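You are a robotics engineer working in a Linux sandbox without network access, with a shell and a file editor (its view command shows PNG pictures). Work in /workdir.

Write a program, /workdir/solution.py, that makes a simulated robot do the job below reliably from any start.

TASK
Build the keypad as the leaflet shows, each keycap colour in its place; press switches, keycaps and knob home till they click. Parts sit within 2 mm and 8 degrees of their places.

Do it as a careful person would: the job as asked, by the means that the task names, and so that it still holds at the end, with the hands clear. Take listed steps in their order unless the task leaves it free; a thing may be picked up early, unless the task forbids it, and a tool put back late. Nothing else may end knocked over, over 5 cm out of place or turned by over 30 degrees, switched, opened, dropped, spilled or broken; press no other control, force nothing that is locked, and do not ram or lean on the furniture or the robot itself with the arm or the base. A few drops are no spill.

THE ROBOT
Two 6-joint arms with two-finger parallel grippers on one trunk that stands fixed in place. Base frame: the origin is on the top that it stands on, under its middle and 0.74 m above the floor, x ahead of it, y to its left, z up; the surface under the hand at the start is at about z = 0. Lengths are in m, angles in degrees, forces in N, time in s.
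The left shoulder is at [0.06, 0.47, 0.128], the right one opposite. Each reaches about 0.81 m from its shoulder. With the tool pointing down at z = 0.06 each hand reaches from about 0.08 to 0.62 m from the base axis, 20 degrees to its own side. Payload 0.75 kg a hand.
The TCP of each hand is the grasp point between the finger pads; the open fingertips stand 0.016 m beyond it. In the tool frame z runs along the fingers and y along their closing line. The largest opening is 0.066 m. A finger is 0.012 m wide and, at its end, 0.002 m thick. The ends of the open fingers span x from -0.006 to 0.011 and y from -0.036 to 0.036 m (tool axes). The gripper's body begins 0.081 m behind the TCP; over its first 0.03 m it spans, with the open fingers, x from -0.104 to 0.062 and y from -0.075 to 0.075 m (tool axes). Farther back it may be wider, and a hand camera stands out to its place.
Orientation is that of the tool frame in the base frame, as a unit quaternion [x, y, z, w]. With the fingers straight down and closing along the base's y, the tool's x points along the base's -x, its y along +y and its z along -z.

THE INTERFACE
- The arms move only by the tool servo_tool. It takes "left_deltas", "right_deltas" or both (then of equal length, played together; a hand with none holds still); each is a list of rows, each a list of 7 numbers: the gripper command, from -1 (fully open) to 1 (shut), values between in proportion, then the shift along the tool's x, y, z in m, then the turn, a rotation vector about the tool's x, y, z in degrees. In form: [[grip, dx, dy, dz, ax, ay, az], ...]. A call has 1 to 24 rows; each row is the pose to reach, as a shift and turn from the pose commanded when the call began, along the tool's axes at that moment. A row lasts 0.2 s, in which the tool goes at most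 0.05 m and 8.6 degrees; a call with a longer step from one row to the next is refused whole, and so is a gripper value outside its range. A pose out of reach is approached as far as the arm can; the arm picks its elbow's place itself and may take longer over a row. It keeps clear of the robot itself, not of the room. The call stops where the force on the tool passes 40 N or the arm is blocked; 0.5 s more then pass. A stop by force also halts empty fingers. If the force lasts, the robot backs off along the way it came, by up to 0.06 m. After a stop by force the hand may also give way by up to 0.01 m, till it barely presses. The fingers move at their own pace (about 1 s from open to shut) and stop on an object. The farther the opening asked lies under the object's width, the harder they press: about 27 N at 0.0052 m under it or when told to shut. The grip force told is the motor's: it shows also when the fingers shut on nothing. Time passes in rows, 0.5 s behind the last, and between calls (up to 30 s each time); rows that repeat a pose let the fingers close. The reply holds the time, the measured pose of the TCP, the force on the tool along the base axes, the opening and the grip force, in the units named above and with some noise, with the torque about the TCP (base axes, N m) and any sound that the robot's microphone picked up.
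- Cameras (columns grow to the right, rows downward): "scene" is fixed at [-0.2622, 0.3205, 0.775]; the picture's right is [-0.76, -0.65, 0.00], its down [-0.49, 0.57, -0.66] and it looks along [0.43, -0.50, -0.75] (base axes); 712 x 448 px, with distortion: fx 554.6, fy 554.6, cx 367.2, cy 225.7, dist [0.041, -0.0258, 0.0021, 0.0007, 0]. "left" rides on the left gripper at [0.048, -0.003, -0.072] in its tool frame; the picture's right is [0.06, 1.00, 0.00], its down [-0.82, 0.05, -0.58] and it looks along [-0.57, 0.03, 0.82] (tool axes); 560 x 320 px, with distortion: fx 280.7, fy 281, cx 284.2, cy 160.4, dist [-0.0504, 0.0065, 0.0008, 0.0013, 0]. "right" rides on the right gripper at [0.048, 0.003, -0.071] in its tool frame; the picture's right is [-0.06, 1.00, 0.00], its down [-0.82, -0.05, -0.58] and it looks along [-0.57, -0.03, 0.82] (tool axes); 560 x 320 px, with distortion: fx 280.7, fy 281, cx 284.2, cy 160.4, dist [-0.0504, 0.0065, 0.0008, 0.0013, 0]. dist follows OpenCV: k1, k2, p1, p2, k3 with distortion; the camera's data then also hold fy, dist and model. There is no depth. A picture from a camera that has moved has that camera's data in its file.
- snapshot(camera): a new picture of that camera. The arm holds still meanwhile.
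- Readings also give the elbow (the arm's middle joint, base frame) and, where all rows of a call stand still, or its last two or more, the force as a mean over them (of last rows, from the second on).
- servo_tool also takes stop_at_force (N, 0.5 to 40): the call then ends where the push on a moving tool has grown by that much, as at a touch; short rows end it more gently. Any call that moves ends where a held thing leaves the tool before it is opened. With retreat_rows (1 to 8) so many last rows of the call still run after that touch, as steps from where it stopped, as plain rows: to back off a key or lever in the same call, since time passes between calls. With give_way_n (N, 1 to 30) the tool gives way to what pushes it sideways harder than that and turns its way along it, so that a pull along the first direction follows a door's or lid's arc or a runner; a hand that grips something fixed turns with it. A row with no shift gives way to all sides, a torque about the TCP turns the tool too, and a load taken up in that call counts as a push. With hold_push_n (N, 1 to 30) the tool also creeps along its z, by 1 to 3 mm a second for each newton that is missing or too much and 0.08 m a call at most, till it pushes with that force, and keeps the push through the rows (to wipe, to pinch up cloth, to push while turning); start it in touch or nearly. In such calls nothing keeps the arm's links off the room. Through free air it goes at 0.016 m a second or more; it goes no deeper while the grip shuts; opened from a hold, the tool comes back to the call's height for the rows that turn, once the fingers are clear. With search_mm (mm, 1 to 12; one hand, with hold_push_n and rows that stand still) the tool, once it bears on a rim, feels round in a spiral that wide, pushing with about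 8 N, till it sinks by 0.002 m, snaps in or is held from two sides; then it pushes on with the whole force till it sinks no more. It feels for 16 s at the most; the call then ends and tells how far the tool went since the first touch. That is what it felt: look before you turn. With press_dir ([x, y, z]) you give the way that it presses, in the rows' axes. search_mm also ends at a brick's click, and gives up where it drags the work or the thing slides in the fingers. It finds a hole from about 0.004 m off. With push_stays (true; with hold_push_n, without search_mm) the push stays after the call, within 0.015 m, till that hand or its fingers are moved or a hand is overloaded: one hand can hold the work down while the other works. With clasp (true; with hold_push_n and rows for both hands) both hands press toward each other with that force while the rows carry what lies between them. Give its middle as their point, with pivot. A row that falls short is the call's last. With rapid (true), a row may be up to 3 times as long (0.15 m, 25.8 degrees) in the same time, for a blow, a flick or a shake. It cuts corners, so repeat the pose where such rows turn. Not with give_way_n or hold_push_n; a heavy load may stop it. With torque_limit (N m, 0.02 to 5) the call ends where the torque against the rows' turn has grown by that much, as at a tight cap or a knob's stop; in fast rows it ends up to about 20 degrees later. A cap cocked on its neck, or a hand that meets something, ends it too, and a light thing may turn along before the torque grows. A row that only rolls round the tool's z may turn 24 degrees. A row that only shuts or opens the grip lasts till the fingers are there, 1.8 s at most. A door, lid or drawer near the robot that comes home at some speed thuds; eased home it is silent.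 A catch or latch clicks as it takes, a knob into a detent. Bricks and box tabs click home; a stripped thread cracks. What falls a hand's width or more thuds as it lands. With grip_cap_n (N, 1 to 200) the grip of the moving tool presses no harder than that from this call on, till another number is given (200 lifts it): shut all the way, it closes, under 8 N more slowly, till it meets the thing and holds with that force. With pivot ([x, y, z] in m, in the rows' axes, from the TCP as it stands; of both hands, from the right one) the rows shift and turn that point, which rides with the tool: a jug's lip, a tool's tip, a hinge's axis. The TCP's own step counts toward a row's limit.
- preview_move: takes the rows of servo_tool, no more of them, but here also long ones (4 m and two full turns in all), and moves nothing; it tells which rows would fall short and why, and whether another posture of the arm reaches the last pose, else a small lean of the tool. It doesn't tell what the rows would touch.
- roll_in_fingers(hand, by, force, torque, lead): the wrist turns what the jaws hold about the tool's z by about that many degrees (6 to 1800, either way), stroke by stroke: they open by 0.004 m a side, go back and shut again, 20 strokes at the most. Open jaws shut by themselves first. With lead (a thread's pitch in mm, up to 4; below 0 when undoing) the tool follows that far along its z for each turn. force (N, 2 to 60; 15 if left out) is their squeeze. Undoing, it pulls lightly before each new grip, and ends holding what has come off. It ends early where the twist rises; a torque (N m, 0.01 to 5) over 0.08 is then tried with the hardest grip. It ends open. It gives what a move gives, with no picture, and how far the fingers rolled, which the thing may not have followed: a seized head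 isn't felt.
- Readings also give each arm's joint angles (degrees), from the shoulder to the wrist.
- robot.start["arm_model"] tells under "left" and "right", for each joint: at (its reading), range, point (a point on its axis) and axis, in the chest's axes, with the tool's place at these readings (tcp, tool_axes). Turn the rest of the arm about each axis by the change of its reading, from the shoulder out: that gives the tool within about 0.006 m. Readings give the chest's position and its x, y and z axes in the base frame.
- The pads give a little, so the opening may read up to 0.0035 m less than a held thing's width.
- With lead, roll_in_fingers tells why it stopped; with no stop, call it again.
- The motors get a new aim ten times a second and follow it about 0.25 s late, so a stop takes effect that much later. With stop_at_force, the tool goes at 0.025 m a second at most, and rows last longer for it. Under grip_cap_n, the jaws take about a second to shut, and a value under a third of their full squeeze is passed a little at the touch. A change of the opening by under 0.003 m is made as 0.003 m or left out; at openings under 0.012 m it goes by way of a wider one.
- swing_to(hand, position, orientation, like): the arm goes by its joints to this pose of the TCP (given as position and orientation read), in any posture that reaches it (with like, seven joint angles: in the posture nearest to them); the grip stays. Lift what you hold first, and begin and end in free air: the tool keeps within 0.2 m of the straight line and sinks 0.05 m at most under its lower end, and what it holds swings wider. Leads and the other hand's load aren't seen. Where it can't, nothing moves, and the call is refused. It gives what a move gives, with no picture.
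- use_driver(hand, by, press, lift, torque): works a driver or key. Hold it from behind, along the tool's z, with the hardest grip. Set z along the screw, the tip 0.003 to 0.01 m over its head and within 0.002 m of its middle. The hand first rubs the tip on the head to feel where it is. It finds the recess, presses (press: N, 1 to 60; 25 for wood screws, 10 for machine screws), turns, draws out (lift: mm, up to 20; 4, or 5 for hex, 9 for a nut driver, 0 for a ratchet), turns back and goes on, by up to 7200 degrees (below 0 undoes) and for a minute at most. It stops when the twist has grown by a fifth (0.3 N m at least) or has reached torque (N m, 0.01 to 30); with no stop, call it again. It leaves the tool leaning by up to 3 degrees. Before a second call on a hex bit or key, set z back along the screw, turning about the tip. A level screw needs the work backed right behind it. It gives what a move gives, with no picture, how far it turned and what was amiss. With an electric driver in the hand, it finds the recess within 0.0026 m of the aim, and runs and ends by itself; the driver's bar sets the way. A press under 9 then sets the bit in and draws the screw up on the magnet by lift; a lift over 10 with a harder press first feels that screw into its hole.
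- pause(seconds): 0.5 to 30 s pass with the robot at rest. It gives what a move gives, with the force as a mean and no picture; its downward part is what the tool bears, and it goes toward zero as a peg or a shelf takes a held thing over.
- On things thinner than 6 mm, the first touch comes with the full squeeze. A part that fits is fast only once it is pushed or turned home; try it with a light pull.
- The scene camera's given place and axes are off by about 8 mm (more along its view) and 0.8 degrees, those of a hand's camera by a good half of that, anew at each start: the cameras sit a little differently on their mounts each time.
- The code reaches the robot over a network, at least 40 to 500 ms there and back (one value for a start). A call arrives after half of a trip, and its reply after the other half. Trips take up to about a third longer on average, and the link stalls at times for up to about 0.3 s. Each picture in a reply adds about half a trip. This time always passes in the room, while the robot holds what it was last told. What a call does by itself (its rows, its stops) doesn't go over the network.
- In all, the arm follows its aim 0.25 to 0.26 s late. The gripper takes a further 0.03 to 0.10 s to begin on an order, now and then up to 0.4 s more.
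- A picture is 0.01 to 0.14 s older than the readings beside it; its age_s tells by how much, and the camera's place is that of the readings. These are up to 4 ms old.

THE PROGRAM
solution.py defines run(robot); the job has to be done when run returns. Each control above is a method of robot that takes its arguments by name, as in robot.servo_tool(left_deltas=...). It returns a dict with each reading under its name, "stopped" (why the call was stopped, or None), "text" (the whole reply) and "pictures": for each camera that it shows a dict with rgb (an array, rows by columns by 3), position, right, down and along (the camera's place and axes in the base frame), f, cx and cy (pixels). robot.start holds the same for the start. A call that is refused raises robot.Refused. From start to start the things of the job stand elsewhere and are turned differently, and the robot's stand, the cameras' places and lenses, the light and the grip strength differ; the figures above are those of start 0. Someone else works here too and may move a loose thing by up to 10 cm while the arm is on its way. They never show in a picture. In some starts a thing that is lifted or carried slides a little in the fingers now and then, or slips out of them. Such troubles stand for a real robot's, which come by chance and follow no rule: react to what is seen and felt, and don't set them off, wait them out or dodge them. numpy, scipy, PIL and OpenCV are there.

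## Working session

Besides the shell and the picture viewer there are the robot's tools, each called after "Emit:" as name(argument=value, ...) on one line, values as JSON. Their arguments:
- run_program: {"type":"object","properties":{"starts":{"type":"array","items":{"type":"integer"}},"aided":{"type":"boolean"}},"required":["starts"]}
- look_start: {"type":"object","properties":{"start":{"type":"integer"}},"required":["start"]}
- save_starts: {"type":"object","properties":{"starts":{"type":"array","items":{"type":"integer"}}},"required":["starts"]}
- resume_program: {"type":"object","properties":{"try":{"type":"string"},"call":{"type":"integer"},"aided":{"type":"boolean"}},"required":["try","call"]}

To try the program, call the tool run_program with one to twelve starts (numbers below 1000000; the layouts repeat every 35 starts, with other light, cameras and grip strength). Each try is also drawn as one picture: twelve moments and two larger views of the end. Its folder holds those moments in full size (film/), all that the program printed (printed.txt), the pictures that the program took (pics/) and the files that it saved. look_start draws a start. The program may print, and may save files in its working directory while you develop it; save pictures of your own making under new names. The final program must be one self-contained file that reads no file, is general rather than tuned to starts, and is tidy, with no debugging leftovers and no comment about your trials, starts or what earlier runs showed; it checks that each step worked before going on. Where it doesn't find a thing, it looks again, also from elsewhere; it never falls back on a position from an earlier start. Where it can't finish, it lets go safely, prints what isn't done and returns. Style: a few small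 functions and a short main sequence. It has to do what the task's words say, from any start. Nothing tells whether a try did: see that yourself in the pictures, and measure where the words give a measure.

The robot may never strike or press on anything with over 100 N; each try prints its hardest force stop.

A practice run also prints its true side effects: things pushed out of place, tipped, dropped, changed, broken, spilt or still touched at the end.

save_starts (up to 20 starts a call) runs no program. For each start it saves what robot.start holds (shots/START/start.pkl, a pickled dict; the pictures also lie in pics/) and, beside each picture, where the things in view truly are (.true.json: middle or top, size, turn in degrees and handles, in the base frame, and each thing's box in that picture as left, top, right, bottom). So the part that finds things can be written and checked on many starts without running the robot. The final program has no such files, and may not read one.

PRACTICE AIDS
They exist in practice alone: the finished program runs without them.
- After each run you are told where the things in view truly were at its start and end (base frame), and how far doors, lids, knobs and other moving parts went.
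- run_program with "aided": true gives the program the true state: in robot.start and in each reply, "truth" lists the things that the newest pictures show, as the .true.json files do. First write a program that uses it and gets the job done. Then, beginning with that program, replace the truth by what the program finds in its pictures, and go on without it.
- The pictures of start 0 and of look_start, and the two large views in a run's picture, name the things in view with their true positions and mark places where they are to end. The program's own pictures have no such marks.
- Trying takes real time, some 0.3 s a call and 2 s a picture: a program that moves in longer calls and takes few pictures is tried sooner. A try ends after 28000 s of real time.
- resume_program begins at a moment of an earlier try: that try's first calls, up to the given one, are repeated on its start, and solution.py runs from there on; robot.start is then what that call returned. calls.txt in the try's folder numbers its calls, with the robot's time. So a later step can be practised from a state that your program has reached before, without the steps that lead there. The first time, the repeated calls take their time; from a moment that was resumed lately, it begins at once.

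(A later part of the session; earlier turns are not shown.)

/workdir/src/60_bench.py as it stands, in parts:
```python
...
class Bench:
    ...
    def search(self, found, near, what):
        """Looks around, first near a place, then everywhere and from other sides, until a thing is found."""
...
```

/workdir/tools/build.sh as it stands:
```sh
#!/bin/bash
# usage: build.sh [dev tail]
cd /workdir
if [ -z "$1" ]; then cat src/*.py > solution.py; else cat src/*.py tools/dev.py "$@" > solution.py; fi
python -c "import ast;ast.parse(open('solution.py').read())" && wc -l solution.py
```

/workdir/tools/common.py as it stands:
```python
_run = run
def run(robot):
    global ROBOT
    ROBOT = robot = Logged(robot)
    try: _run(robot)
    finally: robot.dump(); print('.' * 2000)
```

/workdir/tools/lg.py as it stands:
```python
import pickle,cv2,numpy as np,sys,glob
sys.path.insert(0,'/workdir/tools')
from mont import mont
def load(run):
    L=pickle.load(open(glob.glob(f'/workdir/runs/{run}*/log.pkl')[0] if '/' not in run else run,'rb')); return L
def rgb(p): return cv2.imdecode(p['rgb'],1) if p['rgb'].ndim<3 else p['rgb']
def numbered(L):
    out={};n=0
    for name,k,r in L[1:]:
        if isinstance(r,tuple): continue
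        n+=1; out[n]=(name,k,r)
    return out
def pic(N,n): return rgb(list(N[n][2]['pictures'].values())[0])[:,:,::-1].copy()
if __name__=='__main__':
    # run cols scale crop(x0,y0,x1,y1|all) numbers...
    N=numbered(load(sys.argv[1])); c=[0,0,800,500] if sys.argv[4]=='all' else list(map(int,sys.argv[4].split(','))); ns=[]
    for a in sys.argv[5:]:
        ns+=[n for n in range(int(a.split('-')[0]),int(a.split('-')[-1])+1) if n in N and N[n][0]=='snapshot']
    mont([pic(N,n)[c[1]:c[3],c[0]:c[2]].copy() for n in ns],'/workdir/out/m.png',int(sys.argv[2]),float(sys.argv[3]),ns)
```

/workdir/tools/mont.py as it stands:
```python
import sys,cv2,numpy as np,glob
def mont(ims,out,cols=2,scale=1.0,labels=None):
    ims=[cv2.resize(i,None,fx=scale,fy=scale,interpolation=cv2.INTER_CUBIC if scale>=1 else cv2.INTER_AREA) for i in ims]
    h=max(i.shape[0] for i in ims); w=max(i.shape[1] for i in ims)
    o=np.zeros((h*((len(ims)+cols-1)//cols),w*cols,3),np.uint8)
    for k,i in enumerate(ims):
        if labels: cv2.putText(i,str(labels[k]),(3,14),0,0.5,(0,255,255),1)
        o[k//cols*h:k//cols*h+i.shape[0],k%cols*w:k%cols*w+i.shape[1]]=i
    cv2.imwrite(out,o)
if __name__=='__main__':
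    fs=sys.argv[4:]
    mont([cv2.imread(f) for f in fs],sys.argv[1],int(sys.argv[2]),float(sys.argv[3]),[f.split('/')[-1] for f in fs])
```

```bash
cd /workdir && cat tools/prev3.py; cut -c1-260 runs/008_start0/printed.txt | head -42; cat tools/base.py | head -30
```

```text
import pickle,numpy as np,sys
exec(open('src/10_kin.py').read())
from scipy.optimize import minimize
np.set_printoptions(suppress=True,linewidth=200,precision=3)
X,Y,K,T=pickle.load(open('out/prevXY.pkl','rb')); S=np.array([.06,-.47,.128])
k=(X[:,0]<76.9*DEG)&(np.linalg.norm((T[:,:3,3]-S)[:,:2],axis=1)<.33); X,Y,T=X[k],Y[k],T[k]; print(len(Y),Y.sum())
H=np.array([(x,s*y,z) for x,y,z in[(-104,22,-85),(-104,22,-125),(62,20,-70),(62,20,-110),(25,75,-81),(-25,75,-81),(25,75,-111),(-25,75,-111),(15,70,-40),(0,36,14),(0,35,-200)] for s in(-1,1)])*MM
P=np.array([apply(t,H) for t in T])
def marg(v):
    r=np.linalg.norm((P-S)[...,:2],axis=2)
    base=np.maximum(r-v[0],P[...,2]-v[1])
    up=np.array([about_z(q[0])@about_y(q[1])[:,2] for q in X]); d=P-S; t=np.clip((d*up[:,None]).sum(2),0,.3)
    arm=np.linalg.norm(d-t[...,None]*up[:,None],axis=2)-v[2]
    return np.minimum(base,arm).min(1),base,arm
f=lambda v:np.sum(np.logaddexp(0,(2*Y-1)*marg(v)[0]/.003)*np.where(Y,3,1))
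r=minimize(f,[.08,.15,.04],method='Nelder-Mead'); print(r.x,r.fun); m,b,a=marg(r.x)
print('hit',np.sort(m[Y==1])[::-1][:25]); print('free',np.sort(m[Y==0])[:25], (m[Y==0]<0).sum())
for i in np.where(Y==1)[0][np.argsort(-m[Y==1])[:8]]: print(np.degrees(X[i]).round(0),T[i,:3,3],m[i].round(3),H[b[i].argmin()]/MM)
right 70 [ 0.163 -0.188  0.093] every row is in reach
right 75 [ 0.138 -0.18   0.093] every row is in reach
right 78 [ 0.122 -0.177  0.093] right hand would fall short: row 1 (row 1: the arm would meet the robot's body; short by 0.007 m and 1.0 degrees; no clear posture reaches the last pose from here; it does with the tool turned by [-8.0, 13.0, -1.0] degrees about
right 80 [ 0.112 -0.175  0.093] right hand would fall short: row 1 (row 1: the arm would meet the robot's body; short by 0.018 m and 3.0 degrees; no clear posture reaches the last pose from here; it does with the tool turned by [-9.0, 12.0, -1.0] degrees about
right 85 [ 0.086 -0.171  0.093] right hand would fall short: row 1 (row 1: the arm would meet the robot's body; short by 0.043 m and 8.0 degrees; no clear posture reaches the last pose from here; it does with the tool turned by [1.0, 15.0, -1.0] degrees about 
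right 90 [ 0.06  -0.17   0.093] right hand would fall short: row 1 (row 1: the arm would meet the robot's body; short by 0.069 m and 12.0 degrees; no clear posture reaches the last pose from here; it does with the tool turned by [0.0, 30.0, -2.0] degrees about
right 95 [ 0.034 -0.171  0.093] right hand would fall short: row 1 (row 1: the arm would meet the robot's body; short by 0.094 m and 17.0 degrees; no clear posture reaches the last pose from here)
right 100 [ 0.008 -0.175  0.093] right hand would fall short: row 1 (row 1: the arm would meet the robot's body; short by 0.12 m and 21.0 degrees; no clear posture reaches the last pose from here)
right 105 [-0.018 -0.18   0.093] right hand would fall short: row 1 (row 1: the arm would meet the robot's body; short by 0.144 m and 26.0 degrees; no clear posture reaches the last pose from here)
right 110 [-0.043 -0.188  0.093] right hand would fall short: row 1 (row 1: the arm would meet the robot's body; short by 0.168 m and 31.0 degrees; no clear posture reaches the last pose from here)
right 120 [-0.09  -0.21   0.093] right hand would fall short: row 1 (row 1: the arm would meet the robot's body; short by 0.211 m and 40.0 degrees; no clear posture reaches the last pose from here)
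right -30 [ 0.32  -0.62   0.093] every row is in reach
right -60 [ 0.21  -0.73   0.093] every row is in reach
right -75 [ 0.138 -0.76   0.093] right hand would fall short: row 1 (row 1: the arm would meet the robot's body; short by 0.073 m and 16.0 degrees; no clear posture reaches the last pose from here; it does with the tool turned by [-4.0, 14.0, 1.0] degrees abou
right -80 [ 0.112 -0.765  0.093] right hand would fall short: row 1 (row 1: the arm would meet the robot's body; short by 0.11 m and 24.0 degrees; no clear posture reaches the last pose from here; it does with the tool turned by [-5.0, 30.0, 1.0] degrees about
right -90 [ 0.06  -0.77   0.093] right hand would fall short: row 1 (row 1: the arm would meet the robot's body; short by 0.325 m and 74.0 degrees; no clear posture reaches the last pose from here)
80 it found no way there; nothing moved
90 it found no way there; nothing moved
100 it found no way there; nothing moved
110 it found no way there; nothing moved
left 70 [0.163 0.188 0.093] every row is in reach
left 75 [0.138 0.18  0.093] every row is in reach
left 78 [0.122 0.177 0.093] left hand would fall short: row 1 (row 1: the arm would meet the robot's body; short by 0.007 m and 1.0 degrees; no clear posture reaches the last pose from here; it does with the tool turned by [-3.0, 15.0, 1.0] degrees about the b
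left 80 [0.112 0.175 0.093] left hand would fall short: row 1 (row 1: the arm would meet the robot's body; short by 0.018 m and 3.0 degrees; no clear posture reaches the last pose from here; it does with the tool turned by [-3.0, 15.0, 1.0] degrees about the b
left 85 [0.086 0.171 0.093] left hand would fall short: row 1 (row 1: the arm would meet the robot's body; short by 0.045 m and 8.0 degrees; no clear posture reaches the last pose from here; it does with the tool turned by [-1.0, 15.0, 1.0] degrees about the b
left 90 [0.06  0.17  0.093] left hand would fall short: row 1 (row 1: the arm would meet the robot's body; short by 0.071 m and 12.0 degrees; no clear posture reaches the last pose from here; it does with the tool turned by [0.0, 30.0, 2.0] degrees about the b
left 95 [0.034 0.171 0.093] left hand would fall short: row 1 (row 1: the arm would meet the robot's body; short by 0.096 m and 17.0 degrees; no clear posture reaches the last pose from here)
left 100 [0.008 0.175 0.093] left hand would fall short: row 1 (row 1: the arm would meet the robot's body; short by 0.12 m and 21.0 degrees; no clear posture reaches the last pose from here)
left 105 [-0.018  0.18   0.093] left hand would fall short: row 1 (row 1: the arm would meet the robot's body; short by 0.144 m and 26.0 degrees; no clear posture reaches the last pose from here)
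left 110 [-0.043  0.188  0.093] left hand would fall short: row 1 (row 1: the arm would meet the robot's body; short by 0.168 m and 31.0 degrees; no clear posture reaches the last pose from here)
left 120 [-0.09   0.21   0.093] left hand would fall short: row 1 (row 1: the arm would meet the robot's body; short by 0.211 m and 40.0 degrees; no clear posture reaches the last pose from here)
left -30 [0.32  0.62  0.093] every row is in reach
left -60 [0.21  0.73  0.093] every row is in reach
left -75 [0.138 0.76  0.093] left hand would fall short: row 1 (row 1: the arm would meet the robot's body; short by 0.075 m and 16.0 degrees; no clear posture reaches the last pose from here; it does with the tool turned by [4.0, 14.0, -1.0] degrees about the
left -80 [0.112 0.765 0.093] left hand would fall short: row 1 (row 1: the arm would meet the robot's body; short by 0.109 m and 24.0 degrees; no clear posture reaches the last pose from here; it does with the tool turned by [5.0, 30.0, -1.0] degrees about the
left -90 [0.06  0.77  0.093] left hand would fall short: row 1 (row 1: the arm would meet the robot's body; short by 0.331 m and 75.0 degrees; no clear posture reaches the last pose from here)
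80 it found no way there; nothing moved
90 it found no way there; nothing moved
100 it found no way there; nothing moved
110 it found no way there; nothing moved
import numpy as np, pickle, time
from scipy.spatial.transform import Rotation as Rot
LOG=[]
def call(robot,name,**k):
    t=time.time()
    r=getattr(robot,name)(**k)
    LOG.append((name,k,r))
    return r
def dump():
    pickle.dump(LOG,open('log.pkl','wb'))
def down(yaw=0,pitch=0):
    return Rot.from_euler('z',yaw,degrees=True)*Rot.from_euler('y',180+pitch,degrees=True)
class Arm:
    def __init__(s,robot,side):
        s.r=robot; s.side=side; s.grip=-1
        s.p=np.array(robot.start[side+'_position']); s.R=Rot.from_quat(robot.start[side+'_orientation'])
    def go(s,p=None,R=None,step=0.04,hold=0,grip=None,**k):
        p=s.p if p is None else np.array(p,float); R=s.R if R is None else R
        if grip is not None: s.grip=grip
        while True:
            d=s.R.inv().apply(p-s.p); rv=(s.R.inv()*R).as_rotvec(degrees=True)
            n=max(1,int(np.ceil(max(np.linalg.norm(d)/step,np.linalg.norm(rv)/8))))
            m=min(n,24-hold)
            rows=[[s.grip,*(d*i/n),*(rv*i/n)] for i in range(1,m+1)]
            rows+=[rows[-1]]*hold
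            rows=[[float(v) for v in r] for r in rows]
            r=call(s.r,'servo_tool',**{s.side+'_deltas':rows},**k)
            s.p=s.p+s.R.apply(d*m/n); s.R=s.R*Rot.from_rotvec(rv*m/n,degrees=True)
            if m==n: break
        mp=np.array(r[s.side+'_position']); mR=Rot.from_quat(r[s.side+'_orientation'])
```

```bash
cd /workdir && export OMP_NUM_THREADS=1 && tools/build.sh tools/common.py && cat tools/mock.py | head -50; cat tools/replay.py
```

```text
1345 solution.py
# smoke test: ideal arm, vision always agrees
import sys,os,pickle,json,glob,numpy as np; sys.path.insert(0,'/workdir/tools')
st=int(sys.argv[1]); start=pickle.load(open(f'/workdir/shots/{st}/start.pkl','rb'))
T=json.load(open(glob.glob(f'/workdir/shots/{st}/pics/*scene.true.json')[0]))['things']
os.chdir('/workdir/out/replay'); g={'__name__':'sol'}; exec(compile(open('/workdir/solution.py').read(),'/workdir/solution.py','exec'),g); globals().update(g)
class R:
    class Refused(Exception): pass
    def __init__(s):
        s.start=start; s.t=0; s.T={k:pose(start[k+'_position'],Rotation.from_quat(start[k+'_orientation']).as_matrix()) for k in('left','right')}; s.w={'left':.066,'right':.066}
        s.M={k:inverse(s.T[k])@camera_pose(start['pictures'][k]) for k in s.T}
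    def rep(s,text=''):
        r={'time_s':s.t,'text':text,'stopped':None,'pictures':{},'truth':T}
        for k,t in s.T.items():
            q=backward(np.array([.06,.47 if k=='left' else -.47,.128]),t)
            r.update({k+'_position':t[:3,3],k+'_orientation':Rotation.from_matrix(t[:3,:3]).as_quat(),k+'_joint angles':np.insert(np.degrees(q),2,0),k+'_gripper_width':max(s.w[k],.0155),k+'_wrist_force':[0,0,0],k+'_finger_force':0})
        return r
    def servo_tool(s,**k):
        for side in s.T:
            if side+'_deltas' in k:
                rows=np.array(k[side+'_deltas']); assert 1<=len(rows)<=24; P=[np.eye(4)]+[from_twist(np.r_[r[1:4],np.radians(r[4:])]) for r in rows]
                for a,b in zip(P,P[1:]): d=to_twist(inverse(a)@b); assert np.linalg.norm(d[:3])<=.05 and np.linalg.norm(d[3:])<=8.6*DEG,d
                s.T[side]=s.T[side]@P[-1]; s.w[side]=(1-rows[-1,0])*.033; s.t+=.2*len(rows)+.7
        return s.rep('heard: snap' if np.random.rand()<.2 else '')
    def swing_to(s,hand,position,orientation,**k): s.T[hand]=pose(position,Rotation.from_quat(orientation).as_matrix()); s.t+=2; return s.rep()
    def snapshot(s,camera):
        r=s.rep(); p=dict(start['pictures'][camera]); s.t+=.3
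        if camera in s.T: c=s.T[camera]@s.M[camera]; p.update(position=c[:3,3],right=c[:3,0],down=c[:3,1],along=c[:3,2])
        r['pictures']={camera:p}; return r
class F: support=1.;matched=99;twist=np.zeros(6)
def obs(s,shot,*a,**k): s.expected_in(shot); return F
g['Thing'].observe=obs
g['run'](R())
# python tools/replay.py RUN  : feeds a logged run to solution.py
import sys,os; sys.path.insert(0,'/workdir/tools')
from lg import *
class End(BaseException): pass
class Replay:
    class Refused(Exception): pass
    def __init__(s,L,strict=False): s.L=L; s.start=L[0][2]; s.i=0
    def __getattr__(s,name):
        def call(**k):
            j=s.i+1
            if j>=len(s.L): raise End()
            if s.L[j][0]!=name:
                if name=='servo_tool' and s.i and s.L[s.i][0]=='servo_tool': return dict(s.L[s.i][2],text='')
                while j<len(s.L) and s.L[j][0]!=name: j+=1
                if j>=len(s.L): raise End()
                if j>s.i+2: print('** replay out of step at',s.i,name)
            s.i=j; r=s.L[j][2]
            if isinstance(r,tuple): raise s.Refused(r[1])
            return dict(r,pictures={n:dict(p,rgb=rgb(p)) for n,p in r.get('pictures',{}).items()})
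        return call
if __name__=='__main__':
    L=load(sys.argv[1]); os.makedirs('/workdir/out/replay',exist_ok=True); os.chdir('/workdir/out/replay')
    g={'__name__':'sol'}; exec(compile(open('/workdir/solution.py').read(),'/workdir/solution.py','exec'),g)
    try: g['run'](Replay(L))
    except End: print('end of log')
```

Emit:
run_program(starts=[1,2,3,5])

```text
start 1: the program ran to its end; ended at 1015 s after 594 calls; force stops 0; side effects: none; picture: runs/017_start1/film.png
truly, at the start (base frame, m): keypad case middle [0.198, -0.243, 0.016], turned -177.0 degrees; key switch middle [0.181, 0.031, 0.008], turned 92.0 degrees; red keycap middle [0.18, -0.152, 0.005], turned -151.0 degrees; key switch middle [0.262, -0.094, 0.008], turned -135.0 degrees; yellow keycap middle [0.068, -0.226, 0.005], turned -83.0 degrees; key switch middle [0.11, -0.003, 0.008], turned 136.0 degrees; green keycap middle [0.255, -0.158, 0.005], turned 140.0 degrees; key switch middle [0.225, -0.025, 0.008], turned -35.0 degrees; blue keycap middle [0.255, -0.352, 0.005], turned -78.0 degrees; key switch middle [0.062, -0.074, 0.008], turned 40.0 degrees; white keycap middle [0.119, -0.143, 0.005], turned -29.0 degrees; key switch middle [0.073, -0.175, 0.008], turned 139.0 degrees; purple keycap middle [0.155, -0.344, 0.005], turned -142.0 degrees; volume knob middle [0.277, -0.034, 0.008], turned -74.0 degrees; clock leaflet middle [0.517, 0.46, 0.133], turned -90.0 degrees; gold cover plate middle [0.323, 0.46, 0.014], turned -88.0 degrees
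truly, at the end (base frame, m): keypad case middle [0.197, -0.244, 0.016], turned -176.0 degrees; red keycap middle [0.244, -0.261, 0.03], turned -176.0 degrees; yellow keycap middle [0.219, -0.263, 0.03], turned -87.0 degrees; green keycap middle [0.194, -0.264, 0.03], turned 94.0 degrees; blue keycap middle [0.242, -0.221, 0.03], turned -87.0 degrees; white keycap middle [0.217, -0.223, 0.03], turned 4.0 degrees; purple keycap middle [0.192, -0.224, 0.03], turned -176.0 degrees; volume knob middle [0.155, -0.237, 0.029], turned -100.0 degrees; gold cover plate middle [0.323, 0.46, 0.014], turned -88.0 degrees; cover rest middle [0.323, 0.46, 0.006], turned -90.0 degrees; clock leaflet middle [0.517, 0.46, 0.133], turned -90.0 degrees; clock base middle [0.203, 0.46, 0.024], turned -90.0 degrees; black sleeve middle [0.288, 0.285, 0.01], turned 90.0 degrees; brass thumb nut middle [0.345, 0.28, 0.007], turned -90.0 degrees; digit tube middle [0.259, 0.639, 0.039], turned -118.0 degrees; round buzzer middle [0.233, 0.285, 0.006], turned -90.0 degrees
.6] 0
 582  993.0   push 5 [ 1.9  1.7 10.8] None
 583  994.6   push 10 [ 2.9  4.2 11. ] None
 584  996.1   push 15 [ 1.4  1.3 16.3] None
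 585  997.6   push 20 [ 2.9  0.2 19. ] None
 586  999.1   push 25 [ 3.8  5.6 23. ] None
 587 1000.7   push 30 [ 6.2  5.2 19.9] None
 588 1002.2   push 35 [ 5.5  8.  21.5] None
 590 1003.8 hold 0.74 [-0.16  0.03  2.85] rpy [ 0.03 -0.43  0.  ] 24.60
 590 1003.8 case 0.80 188 [ 0.35  0.74 -0.14]
 590 1003.8 pressed 1 [-0.59 -0.46 22.45]
 593 1009.8 SEATED knob 1
................................................................................................................................................................................................................................................................................................................................................................................................................................................................................................................................................................................................................................................................................................................................................................................................................................................................................................................................................................................................................................................................................................................................................................................................................................................................................................................................................................................................................................................................................................................................................................................................................................................................................................................................................................................................................................................................................................................................................................................................................................................................................

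start 2: the program ran to its end; ended at 647 s after 457 calls; force stops 0; side effects: none; picture: runs/017_start2/film.png
truly, at the start (base frame, m): keypad case middle [0.276, -0.111, 0.016], turned -88.0 degrees; key switch middle [0.323, 0.001, 0.008], turned -95.0 degrees; red keycap middle [0.387, -0.133, 0.005], turned 122.0 degrees; key switch middle [0.37, -0.205, 0.008], turned 22.0 degrees; yellow keycap middle [0.213, -0.337, 0.005], turned -46.0 degrees; key switch middle [0.087, 0.009, 0.008], turned -48.0 degrees; green keycap middle [0.253, -0.015, 0.005], turned -22.0 degrees; key switch middle [0.135, -0.169, 0.008], turned 110.0 degrees; blue keycap middle [0.153, -0.107, 0.005], turned 126.0 degrees; key switch middle [0.396, -0.246, 0.008], turned 32.0 degrees; white keycap middle [0.402, -0.321, 0.005], turned 32.0 degrees; key switch middle [0.365, -0.065, 0.008], turned -38.0 degrees; purple keycap middle [0.16, -0.228, 0.005], turned -74.0 degrees; volume knob middle [0.23, 0.031, 0.008], turned 162.0 degrees; gold cover plate middle [0.373, 0.51, 0.014], turned -88.0 degrees; cover rest middle [0.373, 0.51, 0.006], turned -90.0 degrees
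truly, at the end (base frame, m): keypad case middle [0.275, -0.112, 0.016], turned -87.0 degrees; red keycap middle [0.293, -0.065, 0.03], turned 92.0 degrees; yellow keycap middle [0.294, -0.09, 0.03], turned 2.0 degrees; green keycap middle [0.296, -0.115, 0.03], turned 3.0 degrees; blue keycap middle [0.253, -0.067, 0.03], turned -177.0 degrees; white keycap middle [0.254, -0.092, 0.03], turned -178.0 degrees; purple keycap middle [0.256, -0.117, 0.03], turned -87.0 degrees; volume knob middle [0.267, -0.154, 0.029], turned 165.0 degrees; gold cover plate middle [0.373, 0.51, 0.014], turned -88.0 degrees; cover rest middle [0.373, 0.51, 0.006], turned -90.0 degrees; brass thumb nut middle [0.395, 0.33, 0.007], turned -90.0 degrees; black sleeve middle [0.338, 0.28, 0.01], turned 90.0 degrees; brass thumb nut middle [0.395, 0.27, 0.007], turned -90.0 degrees; blue timer module middle [0.283, 0.26, 0.006], turned -82.0 degrees; clock leaflet middle [0.567, 0.51, 0.133], turned -90.0 degrees; keypad leaflet middle [0.549, -0.243, 0.133], turned -86.0 degrees
 630.8 case 0.88 220 [ 0.2  -0.38 -0.14]
 446  630.8 down [ 0.25  0.77 25.31] [2.3 0.7 5.4] 0
 447  632.5   push 5 [-3.3 -4.8  5.3] None
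 448  633.7   push 10 [ 0.5  3.8 13.5] None
 449  635.0   push 15 [ 2.9  6.2 16.9] None
 450  636.2   push 20 [ 3.7  8.4 20.4] None
 451  637.4   push 25 [ 6.1  8.9 20.1] None
 453  638.6 hold 0.89 [-0.58 -0.    1.32] rpy [ 0.03 -0.01  0.01] 24.60
 453  638.6 case 0.87 214 [-0.01  0.3   0.11]
 453  638.6 pressed 1 [ 0.43  0.72 21.79]
 456  642.6 SEATED knob 1
................................................................................................................................................................................................................................................................................................................................................................................................................................................................................................................................................................................................................................................................................................................................................................................................................................................................................................................................................................................................................................................................................................................................................................................................................................................................................................................................................................................................................................................................................................................................................................................................................................................................................................................................................................................................................................................................................................................................................................................................................................................................................

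start 3: the program crashed; ended at 332 s after 195 calls; force stops 0; side effects: none; picture: runs/017_start3/film.png
truly, at the start (base frame, m): keypad case middle [0.288, -0.032, 0.016], turned -32.0 degrees; key switch middle [0.413, 0.144, 0.008], turned -107.0 degrees; red keycap middle [0.358, -0.349, 0.005], turned 13.0 degrees; key switch middle [0.079, -0.114, 0.008], turned 42.0 degrees; yellow keycap middle [0.291, -0.199, 0.005], turned 129.0 degrees; key switch middle [0.248, -0.282, 0.008], turned 41.0 degrees; green keycap middle [0.154, -0.197, 0.005], turned 1.0 degrees; key switch middle [0.397, -0.258, 0.008], turned 127.0 degrees; blue keycap middle [0.153, -0.298, 0.005], turned -11.0 degrees; key switch middle [0.256, 0.172, 0.008], turned 22.0 degrees; white keycap middle [0.296, -0.245, 0.005], turned 47.0 degrees; key switch middle [0.356, -0.209, 0.008], turned 135.0 degrees; purple keycap middle [0.161, -0.351, 0.005], turned 140.0 degrees; volume knob middle [0.069, -0.324, 0.008], turned -100.0 degrees; gold cover plate middle [0.373, 0.51, 0.014], turned -88.0 degrees; cover rest middle [0.373, 0.51, 0.006], turned -90.0 degrees
truly, at the end (base frame, m): keypad case middle [0.288, -0.032, 0.016], turned -31.0 degrees; key switch middle [0.413, 0.144, 0.008], turned -107.0 degrees; red keycap middle [0.358, -0.349, 0.005], turned 13.0 degrees; key switch middle [0.079, -0.114, 0.008], turned 42.0 degrees; yellow keycap middle [0.291, -0.199, 0.005], turned 129.0 degrees; key switch middle [0.28, -0.004, 0.021], turned 149.0 degrees; green keycap middle [0.154, -0.197, 0.005], turned 1.0 degrees; key switch middle [0.302, -0.017, 0.021], turned 148.0 degrees; blue keycap middle [0.153, -0.298, 0.005], turned -11.0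 degrees; key switch middle [0.256, 0.172, 0.008], turned 22.0 degrees; white keycap middle [0.296, -0.245, 0.005], turned 47.0 degrees; key switch middle [0.259, 0.008, 0.021], turned 149.0 degrees; purple keycap middle [0.161, -0.351, 0.005], turned 140.0 degrees; volume knob middle [0.069, -0.324, 0.008], turned -100.0 degrees; keypad leaflet middle [0.536, -0.204, 0.133], turned -94.0 degrees; red power module middle [0.223, 0.26, 0.008], turned -96.0 degrees
..........................................................................................................................................................................................................................................................................................................................................................................................................................................................................................................................................................................................................................................................................................................................................................................................................................................................................................................................................................................................................................................................................
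Traceback (most recent call last):
  File "solution.py", line 1344, in run
    try: _run(robot)
         ~~~~^^^^^^^
  File "solution.py", line 1297, in run
    job.fit_part(name, xy)
    ~~~~~~~~~~~~^^^^^^^^^^
  File "solution.py", line 1274, in fit_part
    bench.search(lambda: bench.case_known, self.case.place()[:2, 3], "the keypad case")
    ~~~~~~~~~~~~^^^^^^^^^^^^^^^^^^^^^^^^^^^^^^^^^^^^^^^^^^^^^^^^^^^^^^^^^^^^^^^^^^^^^^^
  File "solution.py", line 1063, in search
    self.cover_leaflets(shot)
    ~~~~~~~~~~~~~~~~~~~^^^^^^
  File "solution.py", line 1010, in cover_leaflets
    shot.cover_solid(inverse(shot.camera()) @ foot, board, 1)
                             ~~~~~~~~~~~^^
  File "solution.py", line 275, in camera
    return self.arm.camera(self.q, state)
           ~~~~~~~~~~~~~~~^^^^^^^^^^^^^^^
  File "solution.py", line 532, in camera
    return self.tool(q, state) @ self.mount(state)
           ~~~~~~~~~^^^^^^^^^^
  File "solution.py", line 526, in tool
    return forward(self.shoulder, q + self.errors(q, state))
                                      ~~~~~~~~~~~^^^^^^^^^^
  File "solution.py", line 520, in errors
    fore = np.sin(q[1] + q[2])
                  ~^^^
TypeError: 'NoneType' object is not subscriptable

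start 5: the program ran to its end; ended at 1181 s after 656 calls; force stops 1, the hardest at 43 N; side effects: none; picture: runs/017_start5/film.png
truly, at the start (base frame, m): keypad case middle [0.25, -0.167, 0.016], turned 83.0 degrees; key switch middle [0.329, 0.013, 0.008], turned 25.0 degrees; red keycap middle [0.128, -0.349, 0.005], turned 148.0 degrees; key switch middle [0.158, -0.079, 0.008], turned -89.0 degrees; yellow keycap middle [0.333, -0.216, 0.005], turned 8.0 degrees; key switch middle [0.142, 0.059, 0.008], turned 22.0 degrees; green keycap middle [0.276, -0.326, 0.005], turned -9.0 degrees; key switch middle [0.429, -0.012, 0.008], turned -11.0 degrees; blue keycap middle [0.423, -0.27, 0.005], turned -100.0 degrees; key switch middle [0.353, -0.037, 0.008], turned -152.0 degrees; white keycap middle [0.333, -0.286, 0.005], turned -78.0 degrees; key switch middle [0.237, -0.067, 0.008], turned -178.0 degrees; purple keycap middle [0.204, -0.266, 0.005], turned -153.0 degrees; volume knob middle [0.367, -0.413, 0.008], turned 144.0 degrees; clock leaflet middle [0.567, 0.51, 0.133], turned -90.0 degrees; gold cover plate middle [0.373, 0.51, 0.014], turned -88.0 degrees
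truly, at the end (base frame, m): keypad case middle [0.248, -0.179, 0.016], turned 79.0 degrees; red keycap middle [0.219, -0.22, 0.03], turned 168.0 degrees; yellow keycap middle [0.224, -0.196, 0.03], turned 80.0 degrees; key switch middle [0.268, -0.179, 0.021], turned 79.0 degrees; green keycap middle [0.229, -0.171, 0.03], turned 79.0 degrees; key switch middle [0.263, -0.204, 0.021], turned 169.0 degrees; blue keycap middle [0.259, -0.228, 0.03], turned -101.0 degrees; white keycap middle [0.261, -0.189, 0.027], turned -11.0 degrees; purple keycap middle [0.28, -0.143, 0.024], turned 93.0 degrees; volume knob middle [0.367, -0.413, 0.008], turned 144.0 degrees; gold cover plate middle [0.373, 0.51, 0.014], turned -88.0 degrees; cover rest middle [0.373, 0.51, 0.006], turned -90.0 degrees; clock base middle [0.253, 0.51, 0.024], turned -90.0 degrees; black sleeve middle [0.338, 0.335, 0.01], turned 90.0 degrees; round buzzer middle [0.283, 0.335, 0.006], turned -90.0 degrees; brass thumb nut middle [0.395, 0.33, 0.007], turned -90.0 degrees
.70
 575  974.6 study 0.74 223 [ 0.81  0.88 -0.68 -4.93  1.2   1.92 -1.16 -0.07  0.02]
 577  979.8 hold 0.97 [-0.04 -0.49 -0.01] rpy [0.01 0.14 0.31] 15.70
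 577  979.8 study 0.73 201 [ 0.73  0.83 -0.63 -4.99  1.2   1.91 -1.15 -0.05  0.02]
 577  979.8 PLAN purple keycap right 0.00 0.07 None
 579  987.2 LOST purple keycap
 625 1088.6 found white keycap 0.65 [293.86 246.91]
 625 1088.6 found white keycap 0.58 [406.6  301.89]
Stopped: the purple keycap was not found - not done: purple keycap, knob
................................................................................................................................................................................................................................................................................................................................................................................................................................................................................................................................................................................................................................................................................................................................................................................................................................................................................................................................................................................................................................................................................................................................................................................................................................................................................................................................................................................................................................................................................................................................................................................................................................................................................................................................................................................................................................................................................................................................................................................................................................................................................
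```

View /workdir/runs/017_start2/film.png

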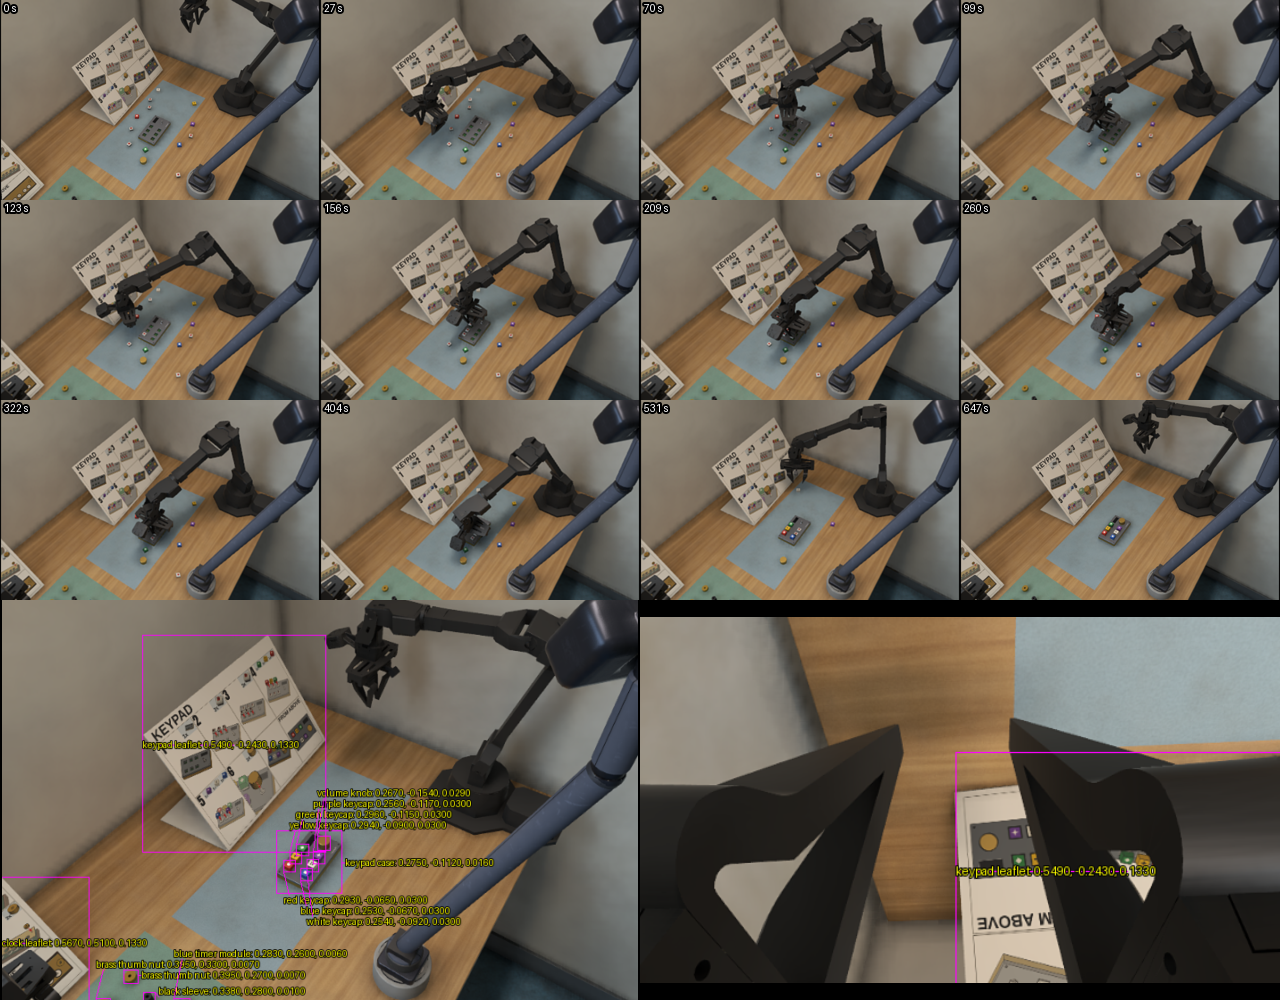

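```bash
cd /workdir && python - <<'EOF'
import json
d=json.load(open('shots/2/pics/000_scene.true.json'))
print({k:v for k,v in d.items() if k!='things'})
for t in d['things'][:4]: print(t)
EOF
ls runs/017_start2 runs/017_start2/film; cat tools/lg.py
```

```text
{'time_s': 0.0}
{'name': 'keypad case', 'centre': [0.276, -0.111, 0.016], 'size': [0.132, 0.078, 0.032], 'yaw': -88.0, 'tilt': 0, 'foot_top_z': [0.0, 0.032], 'box': [306, 258, 380, 328]}
{'name': 'key switch', 'centre': [0.323, 0.001, 0.008], 'size': [0.016, 0.016, 0.015], 'yaw': -95.0, 'tilt': 0, 'foot_top_z': [0.0, 0.015], 'box': [281, 318, 293, 329]}
{'name': 'red keycap', 'centre': [0.387, -0.133, 0.005], 'size': [0.018, 0.018, 0.01], 'yaw': 122.0, 'tilt': 0, 'foot_top_z': [0.0, 0.01], 'box': [300, 256, 310, 266]}
{'name': 'key switch', 'centre': [0.37, -0.205, 0.008], 'size': [0.016, 0.016, 0.015], 'yaw': 22.0, 'tilt': 0, 'foot_top_z': [0.0, 0.015], 'box': [328, 237, 337, 246]}
runs/017_start2:
calls.txt
film
film.png
log.pkl
pics
printed.txt
solution.py

runs/017_start2/film:
00_0s.png
01_27s.png
02_70s.png
03_99s.png
04_123s.png
05_156s.png
06_209s.png
07_260s.png
08_322s.png
09_404s.png
10_531s.png
11_647s.png
import pickle,cv2,numpy as np,sys,glob
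sys.path.insert(0,'/workdir/tools')
from mont import mont
def load(run):
    L=pickle.load(open(glob.glob(f'/workdir/runs/{run}*/log.pkl')[0] if '/' not in run else run,'rb')); return L
def rgb(p): return cv2.imdecode(p['rgb'],1) if p['rgb'].ndim<3 else p['rgb']
def numbered(L):
    out={};n=0
    for name,k,r in L[1:]:
        if isinstance(r,tuple): continue
        n+=1; out[n]=(name,k,r)
    return out
def pic(N,n): return rgb(list(N[n][2]['pictures'].values())[0])[:,:,::-1].copy()
if __name__=='__main__':
    # run cols scale crop(x0,y0,x1,y1|all) numbers...
    N=numbered(load(sys.argv[1])); c=[0,0,800,500] if sys.argv[4]=='all' else list(map(int,sys.argv[4].split(','))); ns=[]
    for a in sys.argv[5:]:
        ns+=[n for n in range(int(a.split('-')[0]),int(a.split('-')[-1])+1) if n in N and N[n][0]=='snapshot']
    mont([pic(N,n)[c[1]:c[3],c[0]:c[2]].copy() for n in ns],'/workdir/out/m.png',int(sys.argv[2]),float(sys.argv[3]),ns)
```

```bash
cd /workdir && python tools/lg.py 017_start2 2 1.5 all 440-446 && cp out/m.png out/a.png && python tools/lg.py 017_start2 3 0.9 all 8-20 && grep -n "" runs/017_start2/printed.txt | head -40 | cut -c1-170
```

```text
1:  33   51.8 spot case 331 [ 271.59 -109.2     0.  ] rpy [  0.     0.   -88.81]
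2:  35   60.5 study 0.88 258 [ 0.18  0.33 -0.62 -1.73 -0.21 -0.2   1.27 -0.49 -0.31]
3:  37   64.4 study 0.89 247 [ 0.24  0.11 -0.38 -1.9  -0.42 -0.14  0.6  -2.24 -0.58]
4:  40   74.3 study 0.88 257 [ 0.21  0.38 -0.69 -1.94 -0.22 -0.15  0.38 -2.3  -0.54]
5:  42   78.2 study 0.97 273 [ 0.04  0.01 -0.23 -1.9  -0.37 -0.    1.09 -2.97 -0.7 ]
6:  42   78.2 spot case 248 [ 269.1 -114.4    0. ] rpy [  0.     0.   -88.44]
7:  42   78.2 spot case 219 [ 269.48 -115.13    0.  ] rpy [  0.     0.   -88.16]
8:  42   78.2 leaflet 0.11 [ 456. -248.    0.] rpy [0.  0.  4.5]
9:  42   78.2 found green keycap 3.73 [251.37 -14.13]
10:  42   78.2 found purple keycap 2.79 [ 159.76 -228.83]
11:  42   78.2 found white keycap 2.66 [ 402.96 -321.13]
12:  42   78.2 found knob 2.47 [227.31  30.5 ]
13:  42   78.2 found switch 2.34 [ 370.65 -203.59]
14:  42   78.2 found switch 2.18 [363.65 -63.4 ]
15:  42   78.2 found yellow keycap 1.93 [ 213.73 -337.97]
16:  42   78.2 found red keycap 1.90 [ 386.43 -132.07]
17:  42   78.2 found blue keycap 1.78 [ 151.29 -108.3 ]
18:  42   78.2 found switch 1.65 [ 397.06 -245.46]
19:  42   78.2 found switch 1.46 [ 133.97 -170.41]
20:  42   78.2 found switch 1.32 [321.27   2.18]
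21:  42   78.2 found white keycap 0.56 [332.25 334.08]
22:  42   78.2 PLAN switch right 0.00 0.51 None
23:  44   87.9 confirm 0.81 [-0.34  0.11 -0.16] switch
24:  46   89.8 confirm 0.83 [-0.3  -0.07 -0.32] switch
25:  48   93.4 grasp [-0.16  0.61  0.66] rpy [-0.03  0.12  0.26] 13.40
26:  50   94.8 hold 0.81 [-0.55 -0.16  0.14] rpy [ 0.03 -0.1  -0.29] 13.40
27:  52   98.9 hold 0.76 [-0.52 -0.22  0.06] rpy [-0.05 -0.15  0.66] 13.40
28:  52   98.9 case 0.88 84 [-0.72 -0.44 -0.14]
29:  54  101.1 hold 0.76 [-0.74 -0.13  0.45] rpy [ 0.02 -0.03 -0.24] 13.40
30:  54  101.1 case 0.91 80 [ 0.24 -0.53  0.57]
31:  56  104.7 line [0.46 0.06 1.19]
32:  58  106.5 SLID [-0.2  -0.09  0.59] rpy [ 0.17 -3.23 -0.29] 55 43
33:  58  106.5 hold 0.86 [ 0.01  0.01 -0.02] rpy [ 0.05 -0.   -0.14] 13.40
34:  58  106.5 case 0.89 72 [-0.1   0.25  0.16]
35:  58  106.5 down [ 0.76 -0.32 14.72] [2.2 3.3 9.1] 0
36:  59  108.3   push 5 [-1.2 -1.1  7.3] None
37:  61  109.3 hold 0.88 [ 0.05 -0.01 -0.06] rpy [0.02 0.02 0.12] 13.40
38:  61  109.3 case 0.95 77 [-0.07 -0.36  0.48]
39:  61  109.3 pressed 1 [ 0.74 -0.17 14.08]
40:  64  113.5 SEATED switch 1
```

View /workdir/out/a.png

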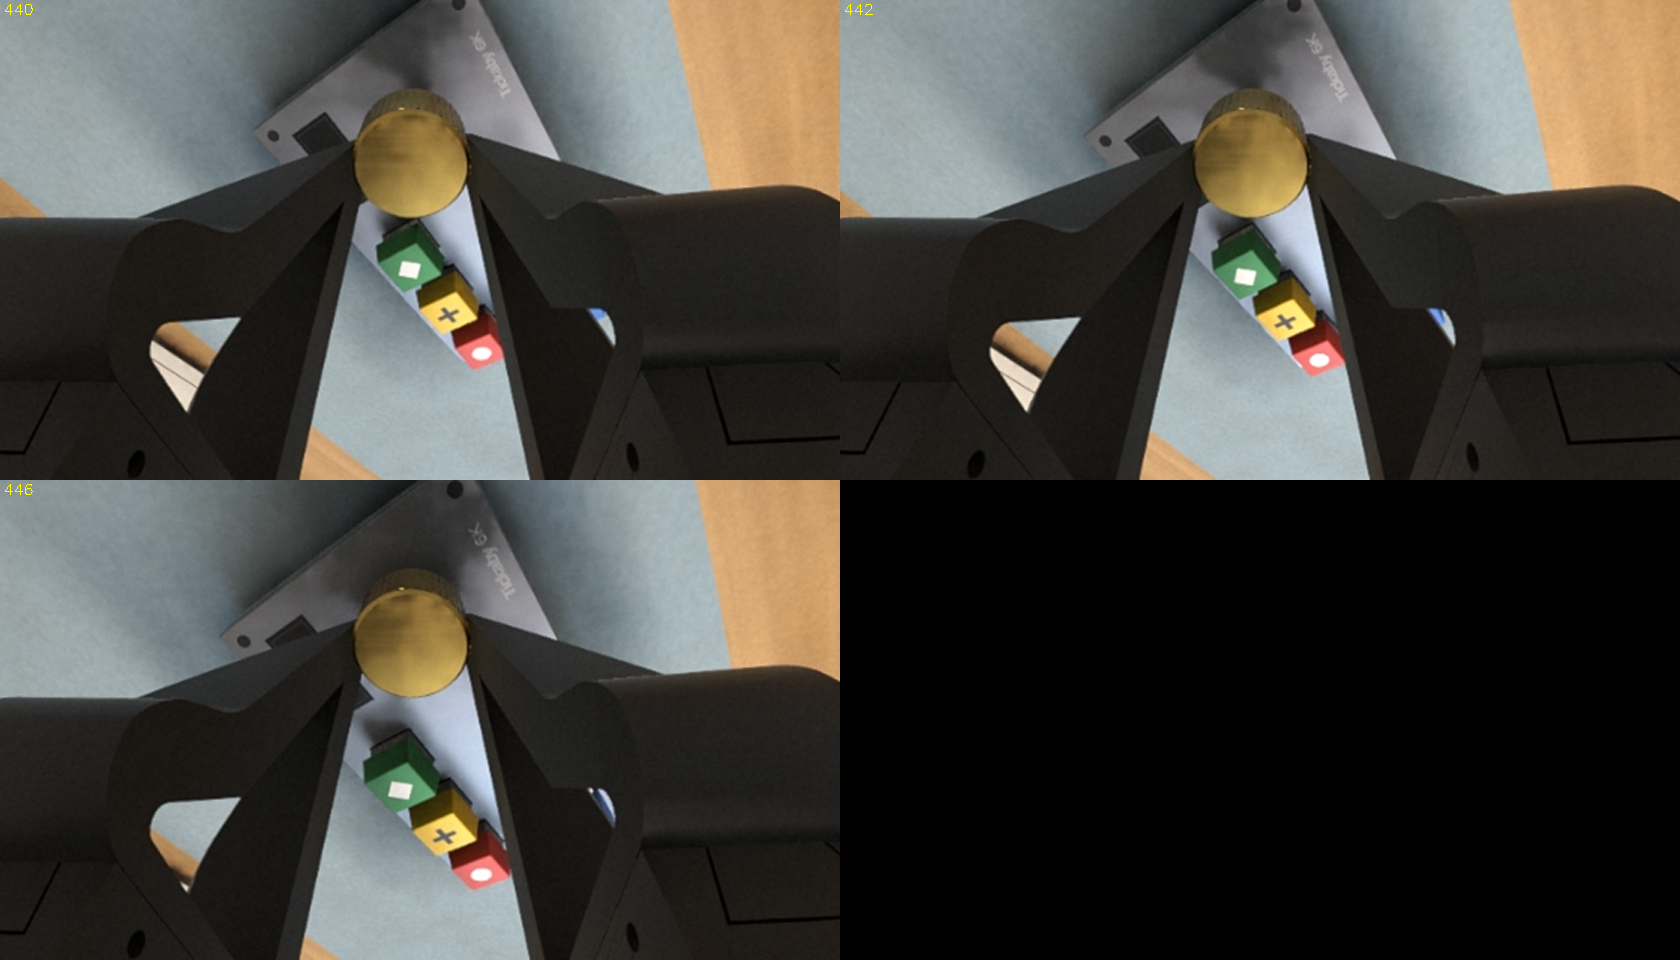

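```bash
cd /workdir && cat > tools/sum.py <<'EOF'
# compact summary of runs
import sys,glob,re
for run in sys.argv[1:]:
  for d in sorted(glob.glob(f'/workdir/runs/{run}*') if '_' not in run else glob.glob(f'/workdir/runs/{run}')):
    out=[];cur=''
    for l in open(d+'/printed.txt'):
        w=l.split()
        if len(w)<3 or not w[0].isdigit():
            if l.strip('.\n '): out.append(cur); cur=''; out.append(l.strip()[:150])
            continue
        k=w[2]
        if k=='PLAN':
            m=re.search(r'PLAN (.*) (right|left) (\S+) (\S+) (\S+)',l); cur+=' <%s %s%s%d%s'%(w[0],m[1][:3],'' if m[2]=='right' else 'L',float(m[3]),'' if m[5]=='None' else '>')
        elif k=='line': cur+="'"
        elif k=='down': cur+='d'
        elif k=='pressed': cur+='p'
        elif k=='tapped': cur+='T'
        elif k=='SLID': cur+='s'
        elif k=='SEATED': cur+='=%s'%w[-1]
        elif k=='study': cur+='o' if w[3]!='None' else 'x'
        elif k=='hold' and w[3]=='None': cur+='?'
        elif k=='found': cur+='+'
        elif k.isupper(): cur+=' %s(%s@%s)'%(k,' '.join(w[3:5]),w[0])
    print(d.split('/')[-1],' '.join(out),cur)
EOF
python tools/sum.py 017
```

```text
017_start1  oooo++++++++++++++ <42 swi0'dp'T'T'T=0 <104 swi0''dp'T''T'T=0 <171 swi-8'dp'T=1 <203 swi-22'dp=1 <226 swi-22'''sdp'T=1 <264 swi36'''d'''d'sd''dp'dp'dp'dp''''dp'T=1 <388 red0'dp''T'T'T=0 <457 yel-15''dp=1 <479 gre0'dp=1 <501 blu0'dp=1 <523 whi-8'dp=1 <543 pur-22'dp=1 <565 kno0'sdp=1
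017_start2  oooo+++++++++++++ <42 swi0'sdp=1 <64 swi0'dp=1 <86 swi0''''''dp=1 <118 swi0'''''d'''''dp=1 <163 swi0''''''d''''d''sdp'T=1+ <233 swi-29'''''dp'T=1 <277 red0'dp=1 <300 yel-8'dp=1 <323 gre0''dp=1 <345 blu0''dp=1 <370 whi0''''dp=1 <400 pur0'''''dp=1 <430 kno0'dp=1
017_start5 oooo++++++++++++++++ <42 swi0'''d'dp=1 <75 swi0'dp=1 <95 swi0''''d'dp=1 <130 swi0''''dp=1 <158 swi-8''dp=1 <187 swi-15''dp''dp''d'dp''dp'dp''dp'dp <306 swi-15> <313 swi0'dp=1 <335 red-29s'dp=1 <357 yel0'dp=1 <379 gre0''dp=1 <403 blu0''d'dp=1 <434 whi0ss'''sds'sdsp'T''T'T=0 <520 pur0''''''sd'''d''d LOST(case@569)soo <577 pur0 LOST(purple keycap@579)++ Stopped: the purple keycap was not found - not done: purple keycap, knob 
```

```bash
cd /workdir && sed -n 22,62p runs/017_start1/printed.txt | cut -c1-130; grep -n "snap" runs/017_start1/calls.txt | head -3; python - <<'EOF'
import sys; sys.path.insert(0,'tools')
from lg import *
N=numbered(load('017_start1'))
for n,(name,k,r) in N.items():
    t=[l for l in r['text'].split('\n') if 'heard' in l or 'stop' in l.lower() and not l.startswith('stops so')]
    if t: print(n,name,t)
EOF
```

```text
  42   94.6 found switch 0.76 [ 47.7  -71.98]
  42   94.6 PLAN switch right 0.00 0.36 None
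  44  106.0 confirm 0.79 [ 0.72 -1.47  0.45] switch
  46  108.6 confirm 0.76 [-0.   -0.04  0.32] switch
  48  113.3 grasp [-0.49 -0.07  0.69] rpy [-0.03  0.06 -0.33] 13.40
  50  115.1 hold 0.78 [ 0.31 -0.04 -0.17] rpy [ 0.01 -0.05 -0.23] 13.40
  52  119.2 hold 0.64 [0.01 0.01 0.19] rpy [ 0.    0.02 -0.23] 13.40
  52  119.2 case 0.99 209 [-0.48 -0.1  -0.26]
  54  122.2 hold 0.78 [ 0.18 -0.03 -0.15] rpy [-0.02  0.06  0.03] 13.40
  54  122.2 case 0.98 187 [ 0.06  0.08 -0.07]
  56  127.0 line [-0.46  0.15  0.37]
  58  129.2 hold 0.64 [ 0.12 -0.   -0.03] rpy [0.01 0.04 0.04] 13.40
  58  129.2 case 0.97 153 [ 0.01  0.26 -0.65]
  58  129.2 down [ 0.69 -0.18 13.17] [ 3.9  2.7 12.9] 0
  59  131.6   push 5 [ 0.2  1.2 15.3] None
  60  133.2   push 10 [ 5.9  2.8 21.6] None
  61  134.8   push 15 [ 2.9  2.4 22.7] None
  63  136.1 hold 0.67 [ 0.18  0.01 -0.19] rpy [-0.    0.03 -0.04] 13.40
  63  136.1 case 0.94 147 [ 0.11 -0.26  0.4 ]
  63  136.1 pressed 0 [ 0.8  -0.09 12.76]
  64  136.1 hold 0.70 [0.03 0.05 0.02] rpy [-0.01  0.    0.06] 13.40
  64  136.1 case 0.94 147 [-0.06 -0.1   0.23]
  69  144.0 case 0.91 211 [ 0.02  0.1  -0.13]
  71  149.3 line [-0.68 -0.59 -0.56]
  73  152.5   push 5 [ 0.   1.6 17.9] None
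  74  154.0   push 10 [ 4.6  4.6 23.8] None
  75  155.6   push 15 [ 1.4  2.  25.1] None
  76  157.1   push 20 [ 4.   2.9 29.1] None
  77  158.6   push 25 [ 5.   3.4 33.7] None
  78  160.1 tapped 0 [-0.13 -0.69  0.14] rpy [ 0.13 -0.34 -0.04]
  82  164.3 case 0.91 211 [-0.02  0.01  0.15]
  84  169.5 line [-0.1   0.26  0.48]
  86  172.8   push 5 [-0.4  3.1 23.1] None
  87  174.3   push 10 [ 3.2  4.6 25. ] None
  88  175.9   push 15 [ 5.   4.6 28.7] None
  89  177.6   push 20 [ 5.1  6.5 33.2] None
  90  179.1 tapped 0 [-0.56 -0.52  0.32] rpy [ 0.17 -0.62 -0.15]
  94  183.2 case 0.90 208 [0.21 0.05 0.12]
  96  188.3 line [ 0.06 -0.46  0.48]
  98  191.5   push 5 [ 0.2 -0.1 22.1] None
  99  193.1   push 10 [ 0.6 -1.2 24. ] None
5:5 7.0 s snapshot
7:7 9.3 s snapshot
9:9 11.4 s snapshot
201 servo_tool ['heard: snap']
221 servo_tool ['heard: snap']
261 servo_tool ['heard: snap']
385 servo_tool ['heard: snap']
474 servo_tool ['heard: snap']
496 servo_tool ['heard: snap']
518 servo_tool ['heard: snap']
538 servo_tool ['heard: snap']
560 servo_tool ['heard: snap']
588 servo_tool ['heard: snap']
```

```bash
cd /workdir && python - <<'EOF'
import sys; sys.path.insert(0,'tools')
from lg import *
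N=numbered(load('017_start1'))
skip = ('time_s', 'left_', 'right_', 'chest', 'left joints', 'right joints')
for n in list(range(55,65))+list(range(118,124))+list(range(402,408)):
    name,k,r=N[n]
    print(n,name,r['time_s'],[l[:100] for l in r['text'].split('\n') if not l.startswith(skip)], r.get('right_position'), [k for k in r if 'sound' in k or 'hear' in k])
print(N[201][2].keys()); print(N[201][2]['text'][-300:])
EOF
```

```text
55 servo_tool 124.6 [] [0.2467, -0.2588, 0.0493] []
56 servo_tool 127.0 [] [0.2459, -0.2582, 0.0429] []
57 servo_tool 129.2 [] [0.2464, -0.2581, 0.0356] []Traceback (most recent call last):
  File "<stdin>", line 7, in <module>
KeyError: 'time_s'
```

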